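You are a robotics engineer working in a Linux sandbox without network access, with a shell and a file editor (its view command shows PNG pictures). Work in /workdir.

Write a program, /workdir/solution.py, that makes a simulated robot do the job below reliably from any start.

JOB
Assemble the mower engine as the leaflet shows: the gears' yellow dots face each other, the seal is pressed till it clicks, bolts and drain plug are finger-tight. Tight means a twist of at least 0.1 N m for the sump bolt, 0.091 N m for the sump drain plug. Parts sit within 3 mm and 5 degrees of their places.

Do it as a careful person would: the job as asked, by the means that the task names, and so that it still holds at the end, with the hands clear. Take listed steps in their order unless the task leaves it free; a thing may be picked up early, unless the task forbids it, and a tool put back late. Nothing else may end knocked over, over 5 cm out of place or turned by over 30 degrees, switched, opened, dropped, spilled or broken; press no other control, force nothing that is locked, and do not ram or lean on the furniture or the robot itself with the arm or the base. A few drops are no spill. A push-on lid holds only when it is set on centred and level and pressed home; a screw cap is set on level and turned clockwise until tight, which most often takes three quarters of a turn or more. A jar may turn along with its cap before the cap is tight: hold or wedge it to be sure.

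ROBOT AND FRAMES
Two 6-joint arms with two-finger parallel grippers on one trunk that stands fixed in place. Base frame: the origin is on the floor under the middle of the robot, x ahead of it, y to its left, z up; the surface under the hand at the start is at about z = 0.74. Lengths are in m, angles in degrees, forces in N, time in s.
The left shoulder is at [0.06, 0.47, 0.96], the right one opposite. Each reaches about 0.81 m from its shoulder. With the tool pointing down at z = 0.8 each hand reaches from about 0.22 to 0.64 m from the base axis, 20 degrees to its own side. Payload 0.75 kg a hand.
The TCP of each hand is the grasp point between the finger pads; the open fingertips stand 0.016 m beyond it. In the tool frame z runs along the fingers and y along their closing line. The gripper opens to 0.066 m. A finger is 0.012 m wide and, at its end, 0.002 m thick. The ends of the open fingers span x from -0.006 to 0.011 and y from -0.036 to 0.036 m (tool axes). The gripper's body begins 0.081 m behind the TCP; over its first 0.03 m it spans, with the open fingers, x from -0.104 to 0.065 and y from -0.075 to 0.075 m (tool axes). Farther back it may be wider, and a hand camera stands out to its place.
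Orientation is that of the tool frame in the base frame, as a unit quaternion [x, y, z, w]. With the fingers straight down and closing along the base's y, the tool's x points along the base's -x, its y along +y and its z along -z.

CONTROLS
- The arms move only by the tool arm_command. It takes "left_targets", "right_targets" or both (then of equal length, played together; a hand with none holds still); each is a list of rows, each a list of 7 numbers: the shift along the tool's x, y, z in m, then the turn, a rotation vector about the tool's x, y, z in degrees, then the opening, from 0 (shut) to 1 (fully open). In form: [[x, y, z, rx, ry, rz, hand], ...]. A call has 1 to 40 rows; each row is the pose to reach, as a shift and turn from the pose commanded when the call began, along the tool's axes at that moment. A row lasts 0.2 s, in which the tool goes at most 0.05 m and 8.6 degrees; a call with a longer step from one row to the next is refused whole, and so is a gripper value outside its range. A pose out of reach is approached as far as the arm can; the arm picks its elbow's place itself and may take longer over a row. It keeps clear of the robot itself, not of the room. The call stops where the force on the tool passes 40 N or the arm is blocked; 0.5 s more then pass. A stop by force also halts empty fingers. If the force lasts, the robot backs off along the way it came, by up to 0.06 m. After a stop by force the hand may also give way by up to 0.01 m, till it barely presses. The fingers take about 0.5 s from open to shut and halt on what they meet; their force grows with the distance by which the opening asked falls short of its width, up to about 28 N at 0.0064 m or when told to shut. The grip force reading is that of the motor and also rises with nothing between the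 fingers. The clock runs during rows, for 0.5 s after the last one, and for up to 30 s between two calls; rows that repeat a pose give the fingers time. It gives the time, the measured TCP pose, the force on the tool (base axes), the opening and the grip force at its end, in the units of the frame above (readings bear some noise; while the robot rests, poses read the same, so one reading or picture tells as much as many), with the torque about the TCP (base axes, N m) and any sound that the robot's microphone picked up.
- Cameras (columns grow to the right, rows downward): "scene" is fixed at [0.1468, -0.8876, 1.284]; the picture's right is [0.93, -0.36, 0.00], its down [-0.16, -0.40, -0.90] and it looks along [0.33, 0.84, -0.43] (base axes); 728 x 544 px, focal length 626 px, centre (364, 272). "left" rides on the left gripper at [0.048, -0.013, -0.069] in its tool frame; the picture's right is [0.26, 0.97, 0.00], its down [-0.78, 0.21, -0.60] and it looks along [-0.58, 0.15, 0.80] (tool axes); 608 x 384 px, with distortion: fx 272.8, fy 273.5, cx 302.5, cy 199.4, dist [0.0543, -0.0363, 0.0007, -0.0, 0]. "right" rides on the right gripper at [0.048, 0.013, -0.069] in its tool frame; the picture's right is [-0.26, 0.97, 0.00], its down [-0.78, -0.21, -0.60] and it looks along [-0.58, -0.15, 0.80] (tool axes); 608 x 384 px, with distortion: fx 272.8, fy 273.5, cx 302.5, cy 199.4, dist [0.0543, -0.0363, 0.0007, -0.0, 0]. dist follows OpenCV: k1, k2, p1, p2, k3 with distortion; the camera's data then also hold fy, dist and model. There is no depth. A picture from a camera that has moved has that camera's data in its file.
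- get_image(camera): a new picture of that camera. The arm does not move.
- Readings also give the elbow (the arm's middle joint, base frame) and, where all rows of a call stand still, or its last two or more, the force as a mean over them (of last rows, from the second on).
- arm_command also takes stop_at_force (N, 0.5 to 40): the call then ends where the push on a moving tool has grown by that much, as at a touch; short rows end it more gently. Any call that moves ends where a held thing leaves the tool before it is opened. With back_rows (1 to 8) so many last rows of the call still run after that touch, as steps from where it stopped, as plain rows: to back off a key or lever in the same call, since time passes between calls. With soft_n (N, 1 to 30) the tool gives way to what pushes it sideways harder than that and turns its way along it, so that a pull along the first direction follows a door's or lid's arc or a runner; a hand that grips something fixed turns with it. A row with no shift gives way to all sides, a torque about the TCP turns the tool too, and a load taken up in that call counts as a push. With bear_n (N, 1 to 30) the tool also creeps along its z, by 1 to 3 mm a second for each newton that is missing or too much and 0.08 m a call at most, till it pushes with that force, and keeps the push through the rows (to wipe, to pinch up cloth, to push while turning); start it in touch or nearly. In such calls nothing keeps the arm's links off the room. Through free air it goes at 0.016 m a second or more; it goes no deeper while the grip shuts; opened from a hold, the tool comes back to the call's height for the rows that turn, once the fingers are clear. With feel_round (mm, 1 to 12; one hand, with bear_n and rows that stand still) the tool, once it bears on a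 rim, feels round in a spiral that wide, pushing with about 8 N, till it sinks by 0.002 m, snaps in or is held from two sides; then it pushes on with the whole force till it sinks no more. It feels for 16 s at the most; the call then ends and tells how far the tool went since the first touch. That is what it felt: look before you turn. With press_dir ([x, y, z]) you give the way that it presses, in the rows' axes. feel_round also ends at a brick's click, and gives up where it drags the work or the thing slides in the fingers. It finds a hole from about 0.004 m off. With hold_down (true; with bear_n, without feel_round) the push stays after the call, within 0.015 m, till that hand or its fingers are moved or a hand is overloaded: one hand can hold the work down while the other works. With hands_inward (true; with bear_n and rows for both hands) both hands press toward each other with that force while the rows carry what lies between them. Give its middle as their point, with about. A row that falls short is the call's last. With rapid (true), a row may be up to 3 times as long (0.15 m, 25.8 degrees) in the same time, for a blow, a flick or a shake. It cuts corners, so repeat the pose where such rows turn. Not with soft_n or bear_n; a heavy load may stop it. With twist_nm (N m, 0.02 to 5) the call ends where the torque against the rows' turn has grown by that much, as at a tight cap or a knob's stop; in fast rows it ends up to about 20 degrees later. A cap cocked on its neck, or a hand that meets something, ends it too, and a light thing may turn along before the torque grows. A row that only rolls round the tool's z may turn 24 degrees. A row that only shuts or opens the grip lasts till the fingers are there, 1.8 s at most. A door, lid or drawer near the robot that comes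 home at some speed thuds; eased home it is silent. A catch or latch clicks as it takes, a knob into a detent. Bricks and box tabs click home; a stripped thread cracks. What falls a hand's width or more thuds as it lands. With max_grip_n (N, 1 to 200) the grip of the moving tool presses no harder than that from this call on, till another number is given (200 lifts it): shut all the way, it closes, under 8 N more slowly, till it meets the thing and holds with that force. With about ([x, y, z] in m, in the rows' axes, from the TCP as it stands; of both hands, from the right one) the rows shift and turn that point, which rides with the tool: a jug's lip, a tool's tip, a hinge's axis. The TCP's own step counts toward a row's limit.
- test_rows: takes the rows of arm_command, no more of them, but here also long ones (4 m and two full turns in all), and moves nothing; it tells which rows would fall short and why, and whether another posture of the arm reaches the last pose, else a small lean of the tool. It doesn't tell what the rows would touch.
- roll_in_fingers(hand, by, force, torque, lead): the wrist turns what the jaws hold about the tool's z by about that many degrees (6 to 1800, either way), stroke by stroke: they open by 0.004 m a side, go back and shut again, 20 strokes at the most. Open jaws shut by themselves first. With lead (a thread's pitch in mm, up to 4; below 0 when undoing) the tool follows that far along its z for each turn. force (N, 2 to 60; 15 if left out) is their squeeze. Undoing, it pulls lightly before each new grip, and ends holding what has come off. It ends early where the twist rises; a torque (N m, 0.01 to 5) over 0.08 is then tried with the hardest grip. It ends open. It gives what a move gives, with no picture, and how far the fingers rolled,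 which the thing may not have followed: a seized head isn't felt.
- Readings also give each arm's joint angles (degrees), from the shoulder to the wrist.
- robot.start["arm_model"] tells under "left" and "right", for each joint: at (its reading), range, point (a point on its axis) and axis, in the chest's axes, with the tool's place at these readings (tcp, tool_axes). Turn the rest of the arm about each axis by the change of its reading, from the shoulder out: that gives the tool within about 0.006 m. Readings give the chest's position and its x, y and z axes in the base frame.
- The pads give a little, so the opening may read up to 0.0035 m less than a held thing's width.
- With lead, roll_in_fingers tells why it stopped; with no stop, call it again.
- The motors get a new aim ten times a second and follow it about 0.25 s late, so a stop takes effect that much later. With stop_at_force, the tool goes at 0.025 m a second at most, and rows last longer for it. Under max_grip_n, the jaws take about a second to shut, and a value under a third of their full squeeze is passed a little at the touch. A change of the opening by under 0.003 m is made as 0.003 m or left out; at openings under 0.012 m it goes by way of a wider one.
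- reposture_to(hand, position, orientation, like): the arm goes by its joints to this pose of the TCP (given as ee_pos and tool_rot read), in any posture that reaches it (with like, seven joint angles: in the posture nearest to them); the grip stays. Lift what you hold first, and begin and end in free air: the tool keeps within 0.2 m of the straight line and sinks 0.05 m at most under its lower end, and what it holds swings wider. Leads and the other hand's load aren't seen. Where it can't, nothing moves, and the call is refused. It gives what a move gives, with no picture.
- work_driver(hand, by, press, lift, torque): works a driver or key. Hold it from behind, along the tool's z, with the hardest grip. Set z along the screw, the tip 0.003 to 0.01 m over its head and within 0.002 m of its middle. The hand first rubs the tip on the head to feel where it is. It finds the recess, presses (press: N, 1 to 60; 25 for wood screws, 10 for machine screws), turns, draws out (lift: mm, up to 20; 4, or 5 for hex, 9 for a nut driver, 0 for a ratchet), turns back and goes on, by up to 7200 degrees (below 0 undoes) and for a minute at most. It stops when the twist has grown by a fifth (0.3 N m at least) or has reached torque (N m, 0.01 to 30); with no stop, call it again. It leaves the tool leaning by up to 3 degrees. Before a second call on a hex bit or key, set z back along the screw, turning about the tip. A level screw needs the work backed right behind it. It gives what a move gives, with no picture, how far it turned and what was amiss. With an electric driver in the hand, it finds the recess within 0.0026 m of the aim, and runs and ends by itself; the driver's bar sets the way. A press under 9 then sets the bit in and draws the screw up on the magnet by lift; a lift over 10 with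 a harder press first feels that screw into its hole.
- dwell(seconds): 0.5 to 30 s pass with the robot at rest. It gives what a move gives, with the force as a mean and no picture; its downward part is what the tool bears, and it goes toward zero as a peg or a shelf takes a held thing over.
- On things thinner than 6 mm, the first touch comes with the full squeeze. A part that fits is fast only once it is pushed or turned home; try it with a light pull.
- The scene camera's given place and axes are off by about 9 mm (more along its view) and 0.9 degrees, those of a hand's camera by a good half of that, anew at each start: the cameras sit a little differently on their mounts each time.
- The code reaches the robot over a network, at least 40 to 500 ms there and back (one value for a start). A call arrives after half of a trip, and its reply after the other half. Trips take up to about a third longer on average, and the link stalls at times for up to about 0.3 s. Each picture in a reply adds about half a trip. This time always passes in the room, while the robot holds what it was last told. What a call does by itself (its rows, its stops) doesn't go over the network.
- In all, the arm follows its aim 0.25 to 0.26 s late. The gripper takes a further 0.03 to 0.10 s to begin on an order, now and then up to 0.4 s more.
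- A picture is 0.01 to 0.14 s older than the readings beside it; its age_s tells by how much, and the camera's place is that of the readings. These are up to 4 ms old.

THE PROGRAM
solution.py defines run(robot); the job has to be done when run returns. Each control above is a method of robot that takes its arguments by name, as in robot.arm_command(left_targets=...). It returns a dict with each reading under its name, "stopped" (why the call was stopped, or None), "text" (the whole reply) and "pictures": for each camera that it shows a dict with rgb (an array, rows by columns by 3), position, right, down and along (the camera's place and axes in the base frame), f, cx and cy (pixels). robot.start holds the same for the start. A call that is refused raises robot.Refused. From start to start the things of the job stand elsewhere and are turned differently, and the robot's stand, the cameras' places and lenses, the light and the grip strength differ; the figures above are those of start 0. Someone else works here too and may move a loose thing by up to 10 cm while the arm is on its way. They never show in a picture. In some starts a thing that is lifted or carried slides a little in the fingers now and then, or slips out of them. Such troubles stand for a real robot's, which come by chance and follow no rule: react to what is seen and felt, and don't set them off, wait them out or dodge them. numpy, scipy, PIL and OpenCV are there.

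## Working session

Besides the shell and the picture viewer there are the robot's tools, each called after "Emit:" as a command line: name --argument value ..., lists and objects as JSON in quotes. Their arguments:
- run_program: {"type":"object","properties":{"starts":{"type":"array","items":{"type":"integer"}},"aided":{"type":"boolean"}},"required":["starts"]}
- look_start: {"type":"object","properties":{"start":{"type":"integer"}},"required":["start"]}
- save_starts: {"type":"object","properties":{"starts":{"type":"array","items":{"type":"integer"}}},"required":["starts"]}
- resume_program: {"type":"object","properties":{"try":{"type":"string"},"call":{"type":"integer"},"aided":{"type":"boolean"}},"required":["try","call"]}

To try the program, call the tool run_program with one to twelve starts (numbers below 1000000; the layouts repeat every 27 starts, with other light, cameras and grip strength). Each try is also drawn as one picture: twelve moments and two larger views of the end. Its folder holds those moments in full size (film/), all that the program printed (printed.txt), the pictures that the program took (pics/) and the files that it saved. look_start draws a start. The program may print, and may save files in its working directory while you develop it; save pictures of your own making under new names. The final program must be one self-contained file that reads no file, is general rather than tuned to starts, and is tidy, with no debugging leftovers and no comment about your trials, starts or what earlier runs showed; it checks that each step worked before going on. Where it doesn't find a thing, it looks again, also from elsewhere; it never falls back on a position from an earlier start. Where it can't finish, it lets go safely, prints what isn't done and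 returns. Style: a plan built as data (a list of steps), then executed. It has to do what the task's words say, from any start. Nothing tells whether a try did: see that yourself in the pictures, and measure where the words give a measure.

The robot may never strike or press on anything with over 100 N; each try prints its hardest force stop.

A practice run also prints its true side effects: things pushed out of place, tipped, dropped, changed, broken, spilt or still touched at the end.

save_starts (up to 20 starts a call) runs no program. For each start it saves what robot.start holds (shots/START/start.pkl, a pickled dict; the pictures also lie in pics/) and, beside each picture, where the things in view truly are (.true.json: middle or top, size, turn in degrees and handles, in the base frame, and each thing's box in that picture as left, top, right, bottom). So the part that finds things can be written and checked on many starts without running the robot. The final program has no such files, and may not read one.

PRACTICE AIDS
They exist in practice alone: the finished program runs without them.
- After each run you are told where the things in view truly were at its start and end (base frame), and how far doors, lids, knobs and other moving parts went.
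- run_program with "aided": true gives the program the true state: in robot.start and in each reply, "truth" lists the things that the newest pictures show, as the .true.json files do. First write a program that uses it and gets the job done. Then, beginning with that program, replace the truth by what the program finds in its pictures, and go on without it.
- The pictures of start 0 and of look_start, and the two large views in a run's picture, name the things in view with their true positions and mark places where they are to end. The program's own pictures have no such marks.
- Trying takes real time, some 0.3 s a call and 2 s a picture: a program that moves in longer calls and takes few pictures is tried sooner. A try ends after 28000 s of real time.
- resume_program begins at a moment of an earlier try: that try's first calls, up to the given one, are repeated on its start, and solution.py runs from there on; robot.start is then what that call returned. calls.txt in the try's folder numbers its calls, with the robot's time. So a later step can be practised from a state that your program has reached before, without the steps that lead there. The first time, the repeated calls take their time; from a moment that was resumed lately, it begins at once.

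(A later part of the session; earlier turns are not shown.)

```bash
cd /workdir/dev/src; cat a_base.py b_camera.py
```

```text
"""Assembles the bottom end of a mower engine as its leaflet shows.

The robot first calibrates both arms on the grain of the bench and maps the parts by fitting
edge models to its hand cameras' pictures. Then it works through PLAN. Each part is looked at
again before it is taken, measured in the fingers, set in and checked on its seat.

Lengths are in metres and angles in radians, but for the shapes, which are drawn in millimetres.
Poses are 4 x 4 matrices in the robot's base frame.
"""
import copy
import itertools
from collections import namedtuple

import cv2
import numpy as np
from scipy.spatial.transform import Rotation

MM = 1e-3
DEG = np.pi / 180
BENCH = 0.74
UP = np.array([0.0, 0.0, 1.0])


class Trouble(Exception):
    """A step did not go as it should."""


# ---------------------------------------------------------------------------- geometry

def rot_x(a):
    c, s = np.cos(a), np.sin(a)
    return np.array([[1, 0, 0], [0, c, -s], [0, s, c]])


def rot_y(a):
    c, s = np.cos(a), np.sin(a)
    return np.array([[c, 0, s], [0, 1, 0], [-s, 0, c]])


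def rot_z(a):
    c, s = np.cos(a), np.sin(a)
    return np.array([[c, -s, 0], [s, c, 0], [0, 0, 1]])


def rot(vector):
    return cv2.Rodrigues(np.asarray(vector, float))[0]


def rotvec(matrix):
    return Rotation.from_matrix(matrix).as_rotvec()


def pose(position=(0, 0, 0), rotation=None):
    T = np.eye(4)
    T[:3, 3] = position
    if rotation is not None:
        T[:3, :3] = rotation
    return T


def inverse(T):
    return pose(-T[:3, :3].T @ T[:3, 3], T[:3, :3].T)


def carry(T, points):
    return np.asarray(points) @ T[:3, :3].T + T[:3, 3]


def shifted(T, by):
    return pose(T[:3, 3] + by, T[:3, :3])


def nudged(T, step):
    """T moved by step[:3] and turned about its own origin by step[3:], in base axes."""
    return pose(T[:3, 3] + step[:3], rot(step[3:]) @ T[:3, :3])


def turned(T, rotation, point):
    """T turned about a point."""
    return pose(point + rotation @ (T[:3, 3] - point), rotation @ T[:3, :3])


def gap(A, B):
    """The nudge that takes A to B."""
    return np.r_[B[:3, 3] - A[:3, 3], rotvec(B[:3, :3] @ A[:3, :3].T)]


def norm(v):
    return np.linalg.norm(v, axis=-1)


def unit(v):
    return v / np.maximum(norm(v), 1e-12)[..., None]


def wrap(a, period=2 * np.pi):
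    return (a + period / 2) % period - period / 2


def bearing(v):
    return np.arctan2(v[1], v[0])


def level(a):
    return np.array([np.cos(a), np.sin(a), 0.0])


def lean(T):
    return np.arccos(np.clip(T[2, 2], -1, 1))


def righting(axis, to=UP):
    """The smallest rotation that takes axis to another direction."""
    normal = np.cross(axis, to)
    return rot(unit(normal) * np.arctan2(norm(normal), axis @ to))


def tool_axes(heading, pitch=0.0):
    """Fingers down, the camera facing along heading, the tips swung that way by pitch."""
    return rot_z(heading) @ rot_y(-pitch) @ np.diag([-1.0, 1.0, -1.0])


# ---------------------------------------------------------------------------- kinematics

class Chain:
    """The six joints of one arm: waist, shoulder, elbow, forearm roll, wrist, tool roll."""

    UPPER, BEND, FORE, HAND = np.hypot(0.3, 0.06), np.arctan2(0.06, 0.3), 0.3, 0.1997
    FLANGE = np.array([[0.0, 0, 1], [0, 1, 0], [-1, 0, 0]])
    LOW = np.array([-170, -95, 24, -150, 10, -168]) * DEG
    HIGH = np.array([170, 67, 165, 150, 120, 168]) * DEG

    def __init__(self, side, shoulder):
        self.side, self.shoulder = side, shoulder

    def links(self, q, longer=(0.0, 0.0)):
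        """The tool's pose, and each joint's axis and a point on it."""
        s = self.side
        waist = rot_z(s * q[0])
        elbow = self.shoulder + (waist @ rot_y(q[1] + self.BEND))[:, 2] * (self.UPPER + longer[0])
        fore = waist @ rot_y(q[1] + q[2] - np.pi / 2)
        wrist = elbow + fore[:, 0] * (self.FORE + longer[1])
        rolled = fore @ rot_x(s * q[3])
        hand = rolled @ rot_y(q[4]) @ rot_x(s * q[5])
        axes = np.array([s * UP, waist[:, 1], waist[:, 1], s * fore[:, 0], rolled[:, 1], s * hand[:, 0]])
        points = np.array([self.shoulder, self.shoulder, elbow, wrist, wrist, wrist])
        return pose(wrist + hand[:, 0] * self.HAND, hand @ self.FLANGE), axes, points

    def forward(self, q):
        return self.links(q)[0]

    def jacobian(self, q, point=None):
        T, axes, points = self.links(q)
        return np.vstack([np.cross(axes, (T[:3, 3] if point is None else point) - points).T, axes.T])

    def weight(self, q):
        """The torque of the arm's own weight on each joint."""
        T, axes, points = self.links(q)
        torque = np.zeros(6)
        for mass, centre, joints in ((0.8, (points[1] + points[2]) / 2, 2), (0.6, (points[2] + points[3]) / 2, 3),
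                                     (0.7, carry(T, [-0.01, 0, -0.12]), 6)):
            arm = centre - points
            torque[:joints] += (9.81 * mass * (axes[:, 1] * arm[:, 0] - axes[:, 0] * arm[:, 1]))[:joints]
        return torque

    def backward(self, T):
        """The joint angles for a pose or a stack of poses, elbow up; not numbers out of reach."""
        w = T[..., :3, 3] - T[..., :3, 2] * self.HAND - self.shoulder
        d = np.where((norm(w) > 0.1) & (norm(w) < self.UPPER + self.FORE), norm(w), np.nan)
        heading = np.arctan2(w[..., 1], w[..., 0])
        at_shoulder = np.arccos((self.UPPER ** 2 + d * d - self.FORE ** 2) / (2 * self.UPPER * d))
        at_elbow = np.arccos((self.UPPER ** 2 + self.FORE ** 2 - d * d) / (2 * self.UPPER * self.FORE))
        shoulder = np.arctan2(norm(w[..., :2]), w[..., 2]) - at_shoulder - self.BEND
        elbow = np.pi - at_elbow + self.BEND
        c, s, dip = np.cos(heading), np.sin(heading), shoulder + elbow - np.pi / 2
        fore = np.stack([c * np.cos(dip), s * np.cos(dip), -np.sin(dip), -s, c, 0 * c,
                         c * np.sin(dip), s * np.sin(dip), np.cos(dip)], -1).reshape(*d.shape, 3, 3)
        M = fore @ T[..., :3, :3] @ self.FLANGE.T
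        return np.stack([self.side * heading, shoulder, elbow, self.side * np.arctan2(M[..., 1, 0], -M[..., 2, 0]),
                         np.arccos(np.clip(M[..., 0, 0], -1, 1)), self.side * np.arctan2(M[..., 0, 1], M[..., 0, 2])], -1)

    def leeway(self, q):
        """How far the joint nearest to the end of its range is from it."""
        return np.nan_to_num(np.minimum(q - self.LOW, self.HIGH - q).min(-1), nan=-1.0)

    def from_reply(self, reply, hand):
        """Joint angles that fit all of a reply's rounded readings best."""
        q = np.array(reply[hand + '_joint angles'])[[0, 1, 3, 4, 5, 6]] * DEG
        read = pose(reply[hand + '_ee_pos'], Rotation.from_quat(reply[hand + '_tool_rot']).as_matrix())
        T, _, points = self.links(q)
        at_elbow = self.jacobian(q, points[2])[:3] * [1, 1, 0, 0, 0, 0]
        scale = np.repeat([1e4, 8e2], 3)
        A = np.vstack([self.jacobian(q) * scale[:, None], at_elbow * 1e4, np.eye(6) * 1.6e3])
        b = np.r_[gap(T, read) * scale, (reply[hand + '_elbow'] - points[2]) * 1e4, np.zeros(6)]
        return q + np.linalg.lstsq(A, b, rcond=None)[0]


# ---------------------------------------------------------------------------- cameras

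class View:
    """A picture with its camera's lens and pose."""

    def __init__(self, picture):
        self.rgb = np.ascontiguousarray(picture['rgb'], np.uint8)
        u, _, vt = np.linalg.svd(np.c_[picture['right'], picture['down'], picture['along']])
        self.T = pose(picture['position'], u @ vt)
        self.focal = np.array([picture['f'], picture.get('fy', picture['f'])], float) * 1.0027
        self.centre = np.array([picture['cx'] - 0.5, picture['cy']], float)
        self.dist = np.array(picture.get('dist', np.zeros(5)), float)
        self.arm = self.q = self.tool = self.width = self.hidden = None

    @property
    def eye(self):
        return self.T[:3, 3]

    def project(self, points):
        c = (points - self.eye) @ self.T[:3, :3]
        z = np.maximum(c[..., 2], 1e-4)
        x, y = np.clip(c[..., 0] / z, -6, 6), np.clip(c[..., 1] / z, -6, 6)
        k1, k2, p1, p2, _ = self.dist
        r2 = np.minimum(x * x + y * y, 2.2)
        k = 1 + r2 * (k1 + k2 * r2)
        return np.stack([x * k + 2 * p1 * x * y + p2 * (r2 + 2 * x * x),
                         y * k + 2 * p2 * x * y + p1 * (r2 + 2 * y * y)], -1) * self.focal + self.centre

    def hide(self, bodies, margin=3):
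        """Marks the pixels that these convex bodies, given by their corners, cover."""
        self.hidden = np.zeros(self.rgb.shape[:2], np.uint8)
        for corners in bodies:
            between = corners[:, None, None] + (corners[None] - corners[:, None])[:, :, None] * np.linspace(0, 1, 7)[:, None]
            ahead = between[(between - self.eye) @ self.T[:3, 2] > 0.01]
            cv2.fillConvexPoly(self.hidden, cv2.convexHull(np.round(self.project(ahead)).astype(np.int32)), 1)
        self.hidden = cv2.dilate(self.hidden, np.ones((2 * margin + 1,) * 2, np.uint8))

    def sees(self, uv, margin=2):
        """Which pixels lie in the picture and clear of the fingers."""
        rows, cols = self.rgb.shape[:2]
        u, v = uv[..., 0], uv[..., 1]
        inside = (u > margin) & (v > margin) & (u < cols - 1 - margin) & (v < rows - 1 - margin)
        if self.hidden is not None:
            inside &= self.hidden[np.clip(v + 0.5, 0, rows - 1).astype(int), np.clip(u + 0.5, 0, cols - 1).astype(int)] == 0
        return inside

    def tint(self, rgb):
        """Brightness and chroma against those of the bench."""
        return log_colour(rgb) - self.arm.wood

    def plan_view(self, corner, shape, cell, height=BENCH):
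        """The picture laid on a level plane, rows along x and columns along y, and where it is valid."""
        grid = np.empty((*shape, 3), np.float32)
        grid[..., 0] = (corner[0] + np.arange(shape[0]) * cell)[:, None]
        grid[..., 1] = (corner[1] + np.arange(shape[1]) * cell)[None]
        grid[..., 2] = height
        uv = self.project(grid).astype(np.float32)
        return cv2.remap(self.rgb, uv[..., 0], uv[..., 1], cv2.INTER_LINEAR), self.sees(uv)


def sample(image, uv):
    """The image's values at subpixel places."""
    flat = np.asarray(uv, np.float32).reshape(-1, 2)
    count = len(flat)
    flat = np.vstack([flat, np.zeros((-count % 512 if count else 512, 2), np.float32)]).reshape(-1, 512, 2)
    values = cv2.remap(image, flat, None, cv2.INTER_LINEAR, borderMode=cv2.BORDER_REPLICATE)
    return values.reshape(-1, *image.shape[2:])[:count].reshape(*uv.shape[:-1], *image.shape[2:])


def log_colour(rgb):
    """Logs of the ratios of red to green and of green to blue, and of the brightness."""
    return np.log(np.asarray(rgb, np.float32) + 4) @ np.array([[1, 0, 0.3], [-1, 1, 0.5], [0, -1, 0.2]], np.float32)


# ---------------------------------------------------------------------------- calibration

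def wood_colour(views):
    """The colour of the bench as one camera renders it."""
    seen = [log_colour(top[valid]) for top, valid in (v.plan_view((0.32, -0.25), (70, 150), 4 * MM) for v in views)]
    seen = np.vstack(seen)
    return np.median(seen[seen[:, 0] > np.median(seen[:, 0])], axis=0)


def grain_marks(view):
    """Marks in the bench's grain: rough places, rays in the camera's frame and descriptors."""
    cell, size = 0.8 * MM, 720
    corner = view.eye[:2] + view.T[:2, 2] * 0.1 - cell * size / 2
    top, valid = view.plan_view(corner, (size, size), cell)
    woody = valid & (view.tint(cv2.blur(top, (5, 5)))[..., 0] > -0.17)
    weight = woody.astype(np.float32)
    grey = np.log(cv2.cvtColor(top, cv2.COLOR_RGB2GRAY).astype(np.float32) + 8)
    grey = (grey - cv2.blur(grey * weight, (41, 41)) / (cv2.blur(weight, (41, 41)) + 1e-3)) * weight
    grey = np.clip(128 + 350 * grey, 0, 255).astype(np.uint8)
    sift = cv2.SIFT_create(1200, contrastThreshold=0.015, edgeThreshold=8)
    inner = (cv2.blur(weight, (13, 13)) > 0.93).astype(np.uint8)
    marks = list({k.pt: k for k in sift.detect(grey, inner)}.values())
    if len(marks) < 20:
        return None
    for k in marks:
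        k.angle = 0
    marks, descriptors = sift.compute(grey, marks)
    places = corner + (np.array([k.pt[::-1] for k in marks]) - 0.25) * cell
    rays = (np.c_[places, np.full(len(places), BENCH)] - view.eye) @ view.T[:3, :3]
    return places.astype(np.float32), rays / rays[:, 2:], descriptors


def match_marks(a, b):
    """The rays to the marks that two pictures share, or None."""
    cost = (a[2] ** 2).sum(1)[:, None] + (b[2] ** 2).sum(1)[None] - 2 * a[2] @ b[2].T
    for axis in (0, 1):
        cost[np.abs(a[0][:, None, axis] - b[0][None, :, axis]) > 0.09] = 1e9
    rows, best = np.arange(len(cost)), cost.argmin(1)
    first = cost[rows, best]
    cost[rows, best] = 1e9
    good = np.flatnonzero((first < 0.62 * cost.min(1)) & (first < 1e8))
    if len(good) < 14:
        return None
    _, agree = cv2.findHomography(a[0][good] / MM, b[0][best[good]] / MM, cv2.RANSAC, 1.2)
    if agree is None or agree.sum() < 14:
        return None
    good = good[agree[:, 0] > 0]
    good = good[::1 + len(good) // 90]
    return a[1][good], b[1][best[good]]


def on_bench(T, rays):
    """Where rays meet the bench, how that changes with the camera's pose, and a pixel's size there."""
    d = rays @ T[:3, :3].T
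    arm = d * ((BENCH - T[2, 3]) / d[:, 2:])
    slide = np.concatenate([np.broadcast_to(np.eye(2), (len(d), 2, 2)), -(d[:, :2] / d[:, 2:])[..., None]], 2)
    pixel = norm(arm) ** 1.5 / np.sqrt(T[2, 3] - BENCH) / 273
    return T[:2, 3] + arm[:, :2], np.concatenate([slide, np.cross(arm[:, None], slide)], 2), pixel


def shared_marks(views):
    """For each two pictures that overlap, the rays to the marks that they share."""
    marks = [grain_marks(v) for v in views]
    pairs = {}
    for (i, a), (j, b) in itertools.combinations(enumerate(marks), 2):
        if a and b and norm(np.median(a[0], 0) - np.median(b[0], 0)) < 0.27:
            pairs[i, j] = match_marks(a, b)
    return {pair: rays for pair, rays in pairs.items() if rays}


def calibrate(arms, views):
    """Fits the arms' errors so that the marks in the bench's grain fall together in all pictures.

    Returns the median of what the arms' models leave unexplained in the cameras' places.
    """
    for arm in arms:
        arm.wood = wood_colour([v for v in views if v.arm is arm])
    pairs = shared_marks(views)
    count, each = len(views), len(Arm.SPREAD)
    spread = np.tile(Arm.SPREAD, len(arms))
    size = 6 * count + len(spread)
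    for loose in (30, 30, 20, 10, 5, 3, 2, 1, 1, 1, 1):
        H, g, left = np.zeros((size, size)), np.zeros(size), []
        for (i, j), (rays_i, rays_j) in pairs.items():
            (Xi, Ji, si), (Xj, Jj, sj) = on_bench(views[i].T, rays_i), on_bench(views[j].T, rays_j)
            miss, noise = Xi - Xj, 0.4 * np.hypot(si, sj)
            for J, s, k, sign in ((Ji, si, i, 1), (Jj, sj, j, -1)):
                J[:, :, 2] -= sign * miss * (s * s / (si * si + sj * sj) / (views[k].eye[2] - BENCH))[:, None]
            w = 1 / np.hypot(noise, norm(miss) / (1.2 * loose))
            J = (np.concatenate([Ji, -Jj], 2) * w[:, None, None]).reshape(-1, 12)
            at = np.r_[6 * i + np.arange(6), 6 * j + np.arange(6)]
            H[np.ix_(at, at)] += J.T @ J
            g[at] += J.T @ (miss * w[:, None]).ravel()
        for i, v in enumerate(views):
            model = v.arm.camera_pose(v.q)
            slope = np.array([gap(model, v.arm.camera_pose(v.q, v.arm.errors + 1e-4 * e)) for e in np.eye(each)]).T * 1e4
            miss, noise = gap(model, v.T), loose * np.repeat([0.2 * MM, 0.04 * DEG], 3)
            w = 1 / noise / np.sqrt(1 + ((miss / noise) ** 2).sum() / 20)
            J = np.c_[np.eye(6), -slope] * w[:, None]
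            at = np.r_[6 * i + np.arange(6), 6 * count + each * arms.index(v.arm) + np.arange(each)]
            H[np.ix_(at, at)] += J.T @ J
            g[at] += J.T @ (miss * w)
            left.append(norm(miss[:3]))
        H[6 * count:, 6 * count:] += np.diag(spread ** -2)
        g[6 * count:] += np.concatenate([arm.errors for arm in arms]) / spread ** 2
        step = -np.linalg.solve(H, g)
        for i, v in enumerate(views):
            v.T = nudged(v.T, step[6 * i:6 * i + 6])
        for arm, change in zip(arms, step[6 * count:].reshape(len(arms), -1)):
            arm.errors = arm.errors + change
        for i, v in enumerate(views):
            if norm(v.eye - v.arm.camera_pose(v.q)[:3, 3]) > 2 * MM * loose:
                v.arm.place(v)
                pairs = {pair: rays for pair, rays in pairs.items() if i not in pair}
    for v in views:
        v.arm.place(v)
    return np.median(left)
```

```bash
cd /workdir/dev/src; cat c_arm.py d_survey.py e_shapes.py
```

```text
# ---------------------------------------------------------------------------- arms

OPEN = 66 * MM
FINGER = np.array([(9.0, 0, 15.2), (-0.3, 0, 14.9), (-1.7, 0, 13.2), (8.8, 2.1, 14.2), (-1.2, 2.1, 13.6),
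                   (-22.8, 5.9, -45.5), (20, 5, -40), (20.6, 27.7, -44.4), (-14, 24, -45),
                   (-26, 8, -60), (14, 8, -60), (15, 30, -60), (-18, 30, -60)]) * MM


def finger_corners(width):
    """The corners of the two fingers in the tool's frame."""
    return [(FINGER + [0, width / 2, 0]) * [1, side, 1] for side in (1, -1)]


def eased(count):
    return [t * t * (3 - 2 * t) for t in np.arange(1, count + 1) / count]


class Arm:
    """One arm with its camera. Its poses are true ones, by way of the calibrated errors."""

    # joint zeros, camera's place and turn, give under weight, base's place and lean, link lengths
    SPREAD = np.r_[np.array([0.7, 0.7, 0.7, 4, 3, 2]) * DEG, [5 * MM] * 3, np.array([0.5, 0.5, 0.1]) * DEG,
                   np.array([0.1, 0.15, 0.1]) * DEG, [2 * MM] * 3, [0.3 * DEG] * 2, [1 * MM] * 2]
    # how far a joint trails its aim, how much it gives to a N m, and how its resting place scatters
    PLAY = np.array([0.15, 0.75, 0.38, 0.15, 0.17, 0.15]) * DEG
    GIVE = np.array([0, 0.195, 0.08, 0.5, 0.5, 0]) * DEG
    SCATTER = np.array([0.06, 0.1, 0.11, 0.08, 0.13, 0.1]) * DEG

    def __init__(self, robot, hand):
        self.robot, self.hand = robot, hand
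        self.side = -1 if hand == 'left' else 1
        self.chain = Chain(self.side, np.array([0.06, -0.47 * self.side, 0.96]))
        self.errors, self.tips, self.wood = np.zeros(len(self.SPREAD)), np.eye(4), None
        self.read(robot.start)
        self.mount = inverse(self.chain.forward(self.q)) @ View(robot.start['pictures'][hand]).T
        self.aim, self.sure, self.opening = self.q.copy(), False, OPEN
        self.leads = np.array([-self.PLAY, self.PLAY])

    def read(self, reply):
        self.q = self.chain.from_reply(reply, self.hand)
        self.width = reply[self.hand + '_gripper_width']
        self.force = np.array(reply[self.hand + '_contact_force'])
        return reply

    def hand_pose(self, q, e):
        bent = q + e[:6] + np.r_[0, e[12:14], 0, e[14], 0] * self.chain.weight(q)
        T = turned(self.chain.links(bent, e[20:22])[0], rot([e[18], e[19], 0]), self.chain.shoulder)
        return shifted(T, e[15:18])

    def camera_pose(self, q, errors=None):
        e = self.errors if errors is None else errors
        return self.hand_pose(q, e) @ nudged(self.mount, e[6:12])

    def tool_pose(self, q):
        return self.hand_pose(q, self.errors) @ self.tips

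    @property
    def tool(self):
        return self.tool_pose(self.q)

    def joints_for(self, T):
        """The readings at which the tool truly has this pose; None out of reach."""
        q = self.rough_joints(T)
        if self.chain.leeway(q) < -5 * DEG:
            return None
        for _ in range(3):
            q = q + np.linalg.solve(self.chain.jacobian(q + self.errors[:6]), gap(self.tool_pose(q), T))
        return q if self.chain.leeway(q) > 0 and norm(gap(self.tool_pose(q), T)) < 1e-4 else None

    def rough_joints(self, T):
        moved = T.copy()
        moved[..., :3, 3] -= self.errors[15:18] + T[..., :3, 2] * self.tips[2, 3]
        return self.chain.backward(moved) - self.errors[:6]

    def sag(self, q):
        return -self.GIVE * self.chain.weight(q)

    def send(self, aims, openings=None, **options):
        """Plays joint aims as rows; says whether all of them ran."""
        openings = [self.opening] * len(aims) if openings is None else openings
        for first in range(0, len(aims), 40):
            back = inverse(self.chain.forward(self.aim))
            steps = [back @ self.chain.forward(q) for q in aims[first:first + 40]]
            rows = [[*map(float, T[:3, 3]), *map(float, rotvec(T[:3, :3]) / DEG), float(np.clip(w / OPEN, 0, 1))]
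                    for T, w in zip(steps, openings[first:])]
            self.reply = self.read(self.robot.arm_command(**{self.hand + '_targets': rows}, **options))
            self.aim, self.opening = aims[first:first + 40][-1], openings[first:first + 40][-1]
            if self.reply['stopped'] or 'out of reach' in self.reply['text']:
                self.aim, self.sure = self.q + self.sag(self.q), False
                return False
        return True

    def resume(self):
        """In free air, makes the commanded pose known again."""
        if not self.sure:
            self.aim = self.q + self.sag(self.q)
            T = self.chain.forward(self.aim)
            try:
                self.read(self.robot.reposture_to(hand=self.hand, position=T[:3, 3].tolist(),
                                                  orientation=Rotation.from_matrix(T[:3, :3]).as_quat().tolist()))
                self.sure = True
            except self.robot.Refused:
                pass

    def follow(self, path, extra=0.0, free=True, **options):
        """Leads the joints through these readings, each by as much as its friction asks."""
        steps = np.diff([self.q, *path], axis=0)
        travel = np.abs(steps).sum(0)
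        lead, aims = self.leads.mean(0), []
        for q, step in zip(path, steps):
            lead = np.where((travel > 0.04 * DEG) & (step != 0), np.where(step > 0, self.leads[1], self.leads[0]), lead)
            aims.append(q + self.sag(q) + lead + extra)
        ran = self.send(aims, **options)
        if ran and free:
            short = np.clip(path[-1] - self.q, -0.5 * DEG, 0.5 * DEG) * (travel > 1.5 * DEG)
            self.leads += short * (0.15 * (self.leads == lead) + 0.1)
        return ran

    def swing(self, q, pace=1.0):
        """Goes by the joints to these readings."""
        way = [self.chain.forward(self.q + (q - self.q) * t) for t in np.linspace(0, 1, 9)]
        step = max(max(norm(g[:3]) / 0.045, norm(g[3:]) / (8 * DEG)) for g in map(gap, way, way[1:]))
        return self.follow([self.q + (q - self.q) * t for t in eased(int(8 * step * 1.5 / pace) + 2) + [1]])

    def line(self, T, speed):
        """The readings along a straight line to this pose, one for each row."""
        start = self.tool
        way = gap(start, T)
        path = [self.joints_for(nudged(start, way * t))
                for t in eased(int(max(norm(way[:3]), norm(way[3:]) * 0.2) / speed / 0.2) + 2)]
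        if any(q is None for q in path):
            raise Trouble('the %s arm does not reach' % self.hand)
        return path

    def glide(self, T, speed=0.06, **options):
        return self.follow(self.line(T, speed), **options)

    def settle(self, T, point, slack, tries=10):
        """Trims the pose till it is within slack of T, as seen at a point, by the joints that do it best.

        The rows of slack weigh a nudge. Returns what is left, in slacks.
        """
        in_tool, extra = carry(inverse(T), point), np.zeros(6)
        for attempt in range(tries + 1):
            here = self.tool @ pose(in_tool)
            miss = slack @ gap(here, T @ pose(in_tool))
            if norm(miss) < 1 or attempt == tries:
                return norm(miss)
            J = slack @ self.chain.jacobian(self.q + self.errors[:6], here[:3, 3])
            options = []
            for chosen in np.array(list(itertools.product((0, 1), repeat=6)))[1:]:
                A = J * chosen
                step = np.linalg.solve(A.T @ A + np.eye(6) / (10 * DEG) ** 2, A.T @ miss)
                options.append((norm(miss - A @ step) ** 2 + ((A * self.SCATTER) ** 2).sum(), step))
            goal = self.q + min(options, key=lambda option: option[0])[1]
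            if not self.follow([goal], extra):
                raise Trouble('the %s arm is held up' % self.hand)
            extra += 0.35 * np.clip(goal - self.q, -0.4 * DEG, 0.4 * DEG)

    def look(self):
        view = View(self.robot.get_image(camera=self.hand)['pictures'][self.hand])
        seen = self.chain.backward(view.T @ inverse(self.mount))
        if np.abs(seen - self.q).max() > 0.06 * DEG:
            self.q = seen
        view.arm, view.q, view.width = self, self.q.copy(), self.width
        return self.place(view)

    def place(self, view):
        view.tool, view.T = self.tool_pose(view.q), self.camera_pose(view.q)
        view.hide([carry(view.tool, corners) for corners in finger_corners(view.width)])
        return view


# ---------------------------------------------------------------------------- survey

# Where the right hand looks from (x, y, z, heading, pitch); the left one mirrors it.
SURVEY = [(0.31, -0.48, 0.97, -160, -35), (0.58, -0.60, 0.99, -170, -35), (0.56, -0.34, 1.00, -60, -15),
          (0.37, 0.00, 0.94, -80, -20), (0.32, -0.29, 0.93, -60, -35), (0.31, -0.17, 0.95, 10, -25),
          (0.57, -0.18, 0.99, 60, 20), (0.60, -0.55, 0.99, 90, -15), (0.60, -0.46, 0.99, 130, -15),
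          (0.51, -0.61, 0.98, 110, -15), (0.32, -0.59, 0.93, 30, -35), (0.31, -0.49, 0.94, 90, -35),
          (0.58, -0.30, 0.97, 180, -35), (0.57, -0.11, 0.95, 180, -35), (0.59, -0.16, 0.99, 170, -35),
          (0.50, -0.01, 0.95, 180, -35), (0.43, -0.03, 0.97, 170, -35)]
PARK = (0.33, -0.52, 1.03, 0, 0)


def station(arm, x, y, z, heading, pitch):
    return arm.chain.backward(pose([x, y * arm.side, z], tool_axes(heading * arm.side * DEG, pitch * DEG)))


def survey(arms):
    """Pictures of the whole bench from both hands."""
    for arm in arms:
        arm.resume()
        arm.swing(station(arm, *PARK))
    views = []
    for arm in arms:
        for place in SURVEY:
            arm.swing(station(arm, *place))
            views.append(arm.look())
        arm.swing(station(arm, *PARK))
    return views


# ---------------------------------------------------------------------------- shapes

def circle(radius, at=(0, 0), count=None, phase=0.0):
    a = phase + np.linspace(0, 2 * np.pi, count or int(max(16, 4 * radius)), endpoint=False)
    return np.c_[np.cos(a), np.sin(a)] * np.reshape(radius, (-1, 1)) + at


def box(x0, x1, y0, y1):
    return np.array([(x0, y0), (x1, y0), (x1, y1), (x0, y1)], float)


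def teeth(count, pitch_radius, phase=0.0):
    a = (np.arange(count)[:, None] + phase + [-0.33, -0.11, 0.11, 0.33]).ravel() * 2 * np.pi / count
    return np.c_[np.cos(a), np.sin(a)] * (pitch_radius + np.tile([-1.7, 1.5, 1.5, -1.7], count))[:, None]


def belt(wheels, grown):
    """The outline of a belt round circles (x, y, radius), grown outward."""
    points = np.vstack([circle(r + grown, (x, y), 120) for x, y, r in wheels]).astype(np.float32)
    return cv2.convexHull(points)[:, 0].astype(float)


class Shape:
    """A solid as maps of its top and bottom, and the edges that show on it. It is drawn in millimetres."""

    CELL = 0.5

    def __init__(self, reach):
        self.reach = reach
        steps = np.arange(-reach, reach + self.CELL / 2, self.CELL)
        self.grid = np.stack(np.meshgrid(steps, steps, indexing='ij'), -1).astype(np.float32)
        self.top = np.full(self.grid.shape[:2], -1e3, np.float32)
        self.bottom = -self.top
        self.edges, self.walls = np.zeros((0, 9)), np.zeros((0, 6))

    def covered(self, outline):
        mask = np.zeros(self.top.shape, np.uint8)
        cv2.fillPoly(mask, [np.round((outline[:, ::-1] + self.reach) / self.CELL * 16).astype(np.int32)], 1, shift=4)
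        return mask > 0

    def line(self, outline, z, outward=0.0, upward=1.0):
        """An edge along a closed, anticlockwise outline."""
        sides = np.roll(outline, -1, 0) - outline
        ends = np.cumsum(norm(sides))
        count = int(np.clip(ends[-1] / 1.3, 14, 40 + ends[-1] / 3))
        way = (np.arange(count) + 0.5) * ends[-1] / count
        i = np.searchsorted(ends, way)
        along = unit(sides[i])
        points = outline[i] + sides[i] - along * (ends[i] - way)[:, None]
        one = np.ones(count)
        self.edges = np.vstack([self.edges, np.c_[points, z * one, along, 0 * one,
                                                  along[:, 1] * outward, -along[:, 0] * outward, upward * one]])
        return self

    def lathe(self, profile, at=(0, 0), shown=True):
        """A turned piece. Its profile (radius, height) runs outward along the bottom, up and back in."""
        profile = np.array(profile, float)
        radius = norm(self.grid - at)
        sides = np.roll(profile, -1, 0) - profile
        normals = unit(sides)[:, ::-1] * [1, -1]
        for (r, z), (dr, dz), normal, before in zip(profile, sides, normals, np.roll(normals, 1, 0)):
            if dr:
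                part = (radius - r) / dr
                within = (part >= 0) & (part <= 1)
                self.top[within] = np.maximum(self.top, z + part * dz)[within]
                self.bottom[within] = np.minimum(self.bottom, z + part * dz)[within]
            if shown and r and normal @ before < 0.9:
                self.line(circle(r, at, 90), z, *unit(normal + before))
            if shown and dz > 2.5 and normal[0] > 0.8:
                heights = (np.arange(int(dz / 1.3)) + 0.5) / int(dz / 1.3)
                self.walls = np.vstack([self.walls] + [(*at, r + t * dr, z + t * dz, *normal) for t in heights])
        return self

    def prism(self, outline, z0, z1, hollow=None, shown='top'):
        within = self.covered(outline)
        if hollow is not None:
            within &= ~self.covered(hollow)
            self.line(hollow, z1, -0.7, 0.7)
        self.top[within], self.bottom[within] = np.maximum(self.top[within], z1), np.minimum(self.bottom[within], z0)
        if 'top' in shown:
            self.line(outline, z1, 0.7, 0.7)
        if 'foot' in shown:
            self.line(outline, z0, 0.9, 0.4)
        if 'corners' in shown:
            for corner, z in itertools.product(outline, np.arange(z0 + 1, z1, 1.5)):
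                self.edges = np.vstack([self.edges, (*corner, z, *UP, *unit(corner - outline.mean(0)), 0)])
        return self

    def bore(self, radius, at, mouth, floor=-1e3):
        self.top[norm(self.grid - at) < radius] = floor
        return self.line(circle(radius, at, 90), mouth, -0.7, 0.7)

    def done(self):
        """Drops the edges that other pieces have buried."""
        points, outward = self.edges[:, :3], self.edges[:, 6:]
        beside = points + 0.9 * np.sign(norm(outward[:, :2]))[:, None] * unit(outward * [1, 1, 0]) - 0.4 * UP
        flush = (outward[:, 2] > 0) & (outward[:, 2] < 0.75) & (np.abs(self.heights(beside)[1] - points[:, 2]) < 0.05)
        concave = self.heights(points - 0.9 * outward * [1, 1, 0])[1] > points[:, 2] + 0.4
        self.edges = self.edges[~(flush & ~concave) & ~self.holds(points + outward)]
        solid = self.top > self.bottom
        corners = np.vstack([np.c_[self.grid[solid], face[solid]] for face in (self.top, self.bottom)])
        self.low, self.high = corners.min(0) * MM, corners.max(0) * MM
        solid[1::2] = solid[:, 1::2] = False
        layers = np.linspace(1, 0, 2 if self.reach > 50 else int((self.high - self.low)[2] / (1.5 * MM)) + 2)
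        self.cloud = np.vstack([np.c_[self.grid[solid], (self.bottom + t * (self.top - self.bottom))[solid]] for t in layers]) * MM
        flat = (solid & (cv2.morphologyEx(self.top, cv2.MORPH_GRADIENT, np.ones((5, 5))) < 1.5)).nonzero()
        self.faces = np.c_[self.grid[flat], self.top[flat]][::1 + len(flat[0]) // 200] * MM
        del self.grid
        return self

    def heights(self, points):
        i, j = (np.clip((points[..., k] + self.reach) / self.CELL + 0.5, 0, len(self.top) - 1).astype(int) for k in (0, 1))
        return self.bottom[i, j], self.top[i, j]

    def holds(self, points):
        bottom, top = self.heights(points)
        return (points[..., 2] > bottom) & (points[..., 2] < top)

    def blocks(self, points, eye):
        """Which of these points the solid hides from the eye; all in metres, in its own frame."""
        way = unit(eye - points) + 1e-9
        near, far = (self.low - points) / way, (self.high - points) / way
        enter = np.maximum(np.minimum(near, far).max(1), 0)
        leave = np.minimum(np.maximum(near, far).min(1), norm(eye - points))
        hidden = leave > enter
        if hidden.any():
            count = int(np.clip((leave - enter).max() / (1.2 * MM), 4, 60))
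            steps = enter[hidden, None] + (leave - enter)[hidden, None] * (np.arange(count) + 0.5) / count
            hidden[hidden] = self.holds((points[hidden, None] + way[hidden, None] * steps[..., None]) / MM).any(1)
        return hidden

    def outline(self, eye):
        """The edges and contours that the eye sees: points and directions, in metres."""
        centre, radius, z, out, up = self.walls[:, :2], *self.walls[:, 2:].T
        to_eye = eye[:2] / MM - centre
        cosine = (out * radius - up * (eye[2] / MM - z)) / (out * norm(to_eye) + 1e-9)
        edges = [self.edges]
        for side in (-1, 1):
            a = bearing(to_eye.T) + side * np.arccos(np.clip(cosine, -1, 1))
            u = np.c_[np.cos(a), np.sin(a)]
            contour = np.c_[centre + u * radius[:, None], z, -u * up[:, None], out, u * out[:, None], up]
            edges.append(contour[np.abs(cosine) < 0.9])
        edges = np.vstack(edges)
        edges = edges[~self.blocks((edges[:, :3] + 0.6 * edges[:, 6:]) * MM, eye)]
        return edges[:, :3] * MM, edges[:, 3:6]


def tube(inner, outer, z0, z1):
    return [(inner, z0), (outer, z0), (outer, z1), (inner, z1)]


def hexagon(across_flats):
    return circle(across_flats / np.sqrt(3), count=6)


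# The engine's frame stands on the bench under the crank, with x toward the cylinder.
CAM_AT, GOVERNOR_AT, PLUG_AT = (24.25, -53.3), (-37.1, -47.3), (-46.25, -19.45)
DOWELS_AT = [(6.8, 59.1), (-4.2, -99.8)]
BOLTS_AT = [(-46.1, 37.45), (60.8, -92.35), (52.85, 27.5), (-56.8, -79.15)]
WALL = [(0, 0, 55), (*CAM_AT, 49), (*GOVERNOR_AT, 32.5)]
RIM = 71.7


def flange(z0, z1, hollow, shown='top'):
    shape = Shape(165 if z0 else 112).prism(belt(WALL, 3.35), z0, z1, belt(WALL, -3.35) if hollow else None, shown)
    for at in DOWELS_AT + BOLTS_AT:
        shape.prism(circle(9.5, at, 60), z0, z1, shown=shown)
    return shape


def crankcase():
    shape = flange(16, RIM, True).prism(box(-93, 99, -127, 81), 0, 16, shown='').prism(belt(WALL, 0), 16, 20, shown='')
    shape.prism(box(57, 156, -26, 26), 20, 66, shown='').prism(box(87, 154, -44, 44), 0, 71, shown='')
    shape.prism(belt([(-3, 0, 38), (22, 0, 18)], 0), 20, 58, shown='')
    shape.lathe([(0, 58), (15, 58), (15, 61.6), (11, 61.6), (11, 117.9), (9, 119.9), (9, 142.9), (6.9, 146), (0, 146)])
    shape.lathe(tube(7.15, 12.2, 20, 39), CAM_AT)
    shape.lathe([(0, 20), (8, 20), (8, 62.8), (3, 62.8), (3, 84.5), (2, 86.5), (0, 86.5)], GOVERNOR_AT)
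    for at in DOWELS_AT + BOLTS_AT:
        shape.bore(5.2 if at in DOWELS_AT else 4.25, at, RIM, 58)
    return shape.done()


def gasket():
    shape = flange(0, 1.8, True)
    for at in DOWELS_AT + BOLTS_AT:
        shape.bore(5.6 if at in DOWELS_AT else 4.8, at, 1.8)
    return shape.done()


def cover():
    shape = flange(0, 24.7, False, 'top foot').lathe(tube(0, 10, 24.7, 32.6), CAM_AT).lathe(tube(0, 11.3, 24.7, 30.3), PLUG_AT)
    shape.lathe([(0, 24.7), (23, 24.7), (23, 40.2), (18.3, 40.2), (17.7, 34.5), (0, 34.5)])
    for at in BOLTS_AT:
        shape.bore(4.47, at, 24.7)
    return shape.bore(11.4, (0, 0), 34.5).bore(6.15, PLUG_AT, 30.3).done()


def camshaft():
    shape = Shape(43).lathe([(0, 0), (4.7, 0), (7, 3), (7, 14), (0, 14)]).lathe(tube(0, 9, 14, 37), shown=False)
    shape.lathe(tube(0, 39, 37, 47), shown=False).line(teeth(52, 39, 0.5), 47).line(circle(3.3, (34, 0)), 47)
    shape.lathe([(0, 47), (10, 47), (10, 49.5), (7, 49.5), (7, 73), (4.7, 76), (0, 76)])
    for at in circle(24.5, count=4, phase=np.pi / 4):
        shape.bore(4.6, at, 47, 46)
    return shape.done()


def governor():
    shape = Shape(26).lathe(tube(3.2, 22.5, 0, 8), shown=False).line(teeth(30, 22.5), 8).lathe(tube(3.2, 6.3, 8, 10.6))
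    return shape.prism(box(9, 18.5, -5, 5), 8, 19).prism(box(-18.5, -9, -5, 5), 8, 19).done()


def leaflet():
    shape = Shape(215).prism(box(0, 193, -210, 210), 0, 2)
    for x in range(8, 150, 4):
        within = shape.covered(box(x - 6, x + 4, -210, 210))
        shape.top[within] = x * 1.73
    return shape.done()


def rack():
    shape = Shape(132).prism(box(-37.5, 37.5, -128, 128), 0, 16).prism(box(5.5, 37.5, -33, 128), 16, 32).bore(7.5, (0, -94.5), 16, 5)
    for y in (5, 47, 89):
        shape.bore(5.7, (-20.5, y), 16, 5)
    for y in (-16, 26, 68, 110):
        shape.bore(4.5, (20, y), 32, 5)
    return shape.done()


def stand(length, span, height, plate):
    shape = Shape(length / 2 + 5).prism(box(-plate / 2, plate / 2, -span / 2, span / 2), 0, 3, shown='')
    for y in (-span / 2, span / 2):
        shape.prism(box(-length / 2, length / 2, y - 3.5, y + 3.5), 0, height)
    return shape.done()


def shapes():
    return {
        'leaflet': leaflet(), 'rack': rack(), 'gasket stand': stand(170, 64, 13.3, 55), 'washer stand': stand(28.5, 26, 11, 28.5),
        'crankcase': crankcase(), 'gasket': gasket(), 'cover': cover(), 'camshaft': camshaft(), 'governor gear': governor(),
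        'timing gear': Shape(23).lathe(tube(11.2, 19.5, 0, 14), shown=False).line(teeth(26, 19.5), 14)
                                .bore(11.2, (0, 0), 14).line(circle(2.7, (16.6, 0)), 14).done(),
        'sleeve': Shape(8).lathe([(3.2, 0), (5.9, 0), (6.05, 17), (0, 17), (0, 14), (3.2, 14)]).done(),
        'washer': Shape(19).lathe(tube(11.4, 17.85, 0, 1.8), shown=False).line(circle(11.4), 1.8).line(circle(17.85), 1.8).done(),
        'bearing': Shape(23).lathe(tube(11.15, 22, 0, 12)).line(circle(14.2), 12).line(circle(19.05), 12).done(),
        'dowel': Shape(7).lathe([(0, 0), (3.9, 0), (5, 1.5), (5, 18.5), (3.9, 20), (0, 20)]).done(),
        'seal': Shape(19).lathe([(11.3, 0), (17, 0), (17.9, 1), (17.9, 7.5), (17.5, 8), (12.5, 8), (11.3, 5)]).line(circle(14.25), 8).line(circle(16.25), 8).done(),
        'pulley': Shape(29).lathe([(9.15, 0), (27, 0), (27, 2), (20, 11), (27, 18.5), (27, 20), (14, 20), (14, 22.9), (9.15, 22.9)]).done(),
        'plug': Shape(12).lathe([(0, 0), (4.5, 0), (6, 3), (6, 8.6), (10.3, 8.6), (10.3, 10.2), (0, 10.2)])
                         .prism(hexagon(16), 10.2, 19.8, shown='top corners foot').done(),
        'bolt': Shape(11).lathe([(0, 0), (2.7, 0), (4, 4), (4, 37), (8.5, 37), (8.5, 38.7), (0, 38.7)])
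                         .prism(hexagon(13), 38.7, 49, shown='top corners').done(),
    }


SHAPES = shapes()
```

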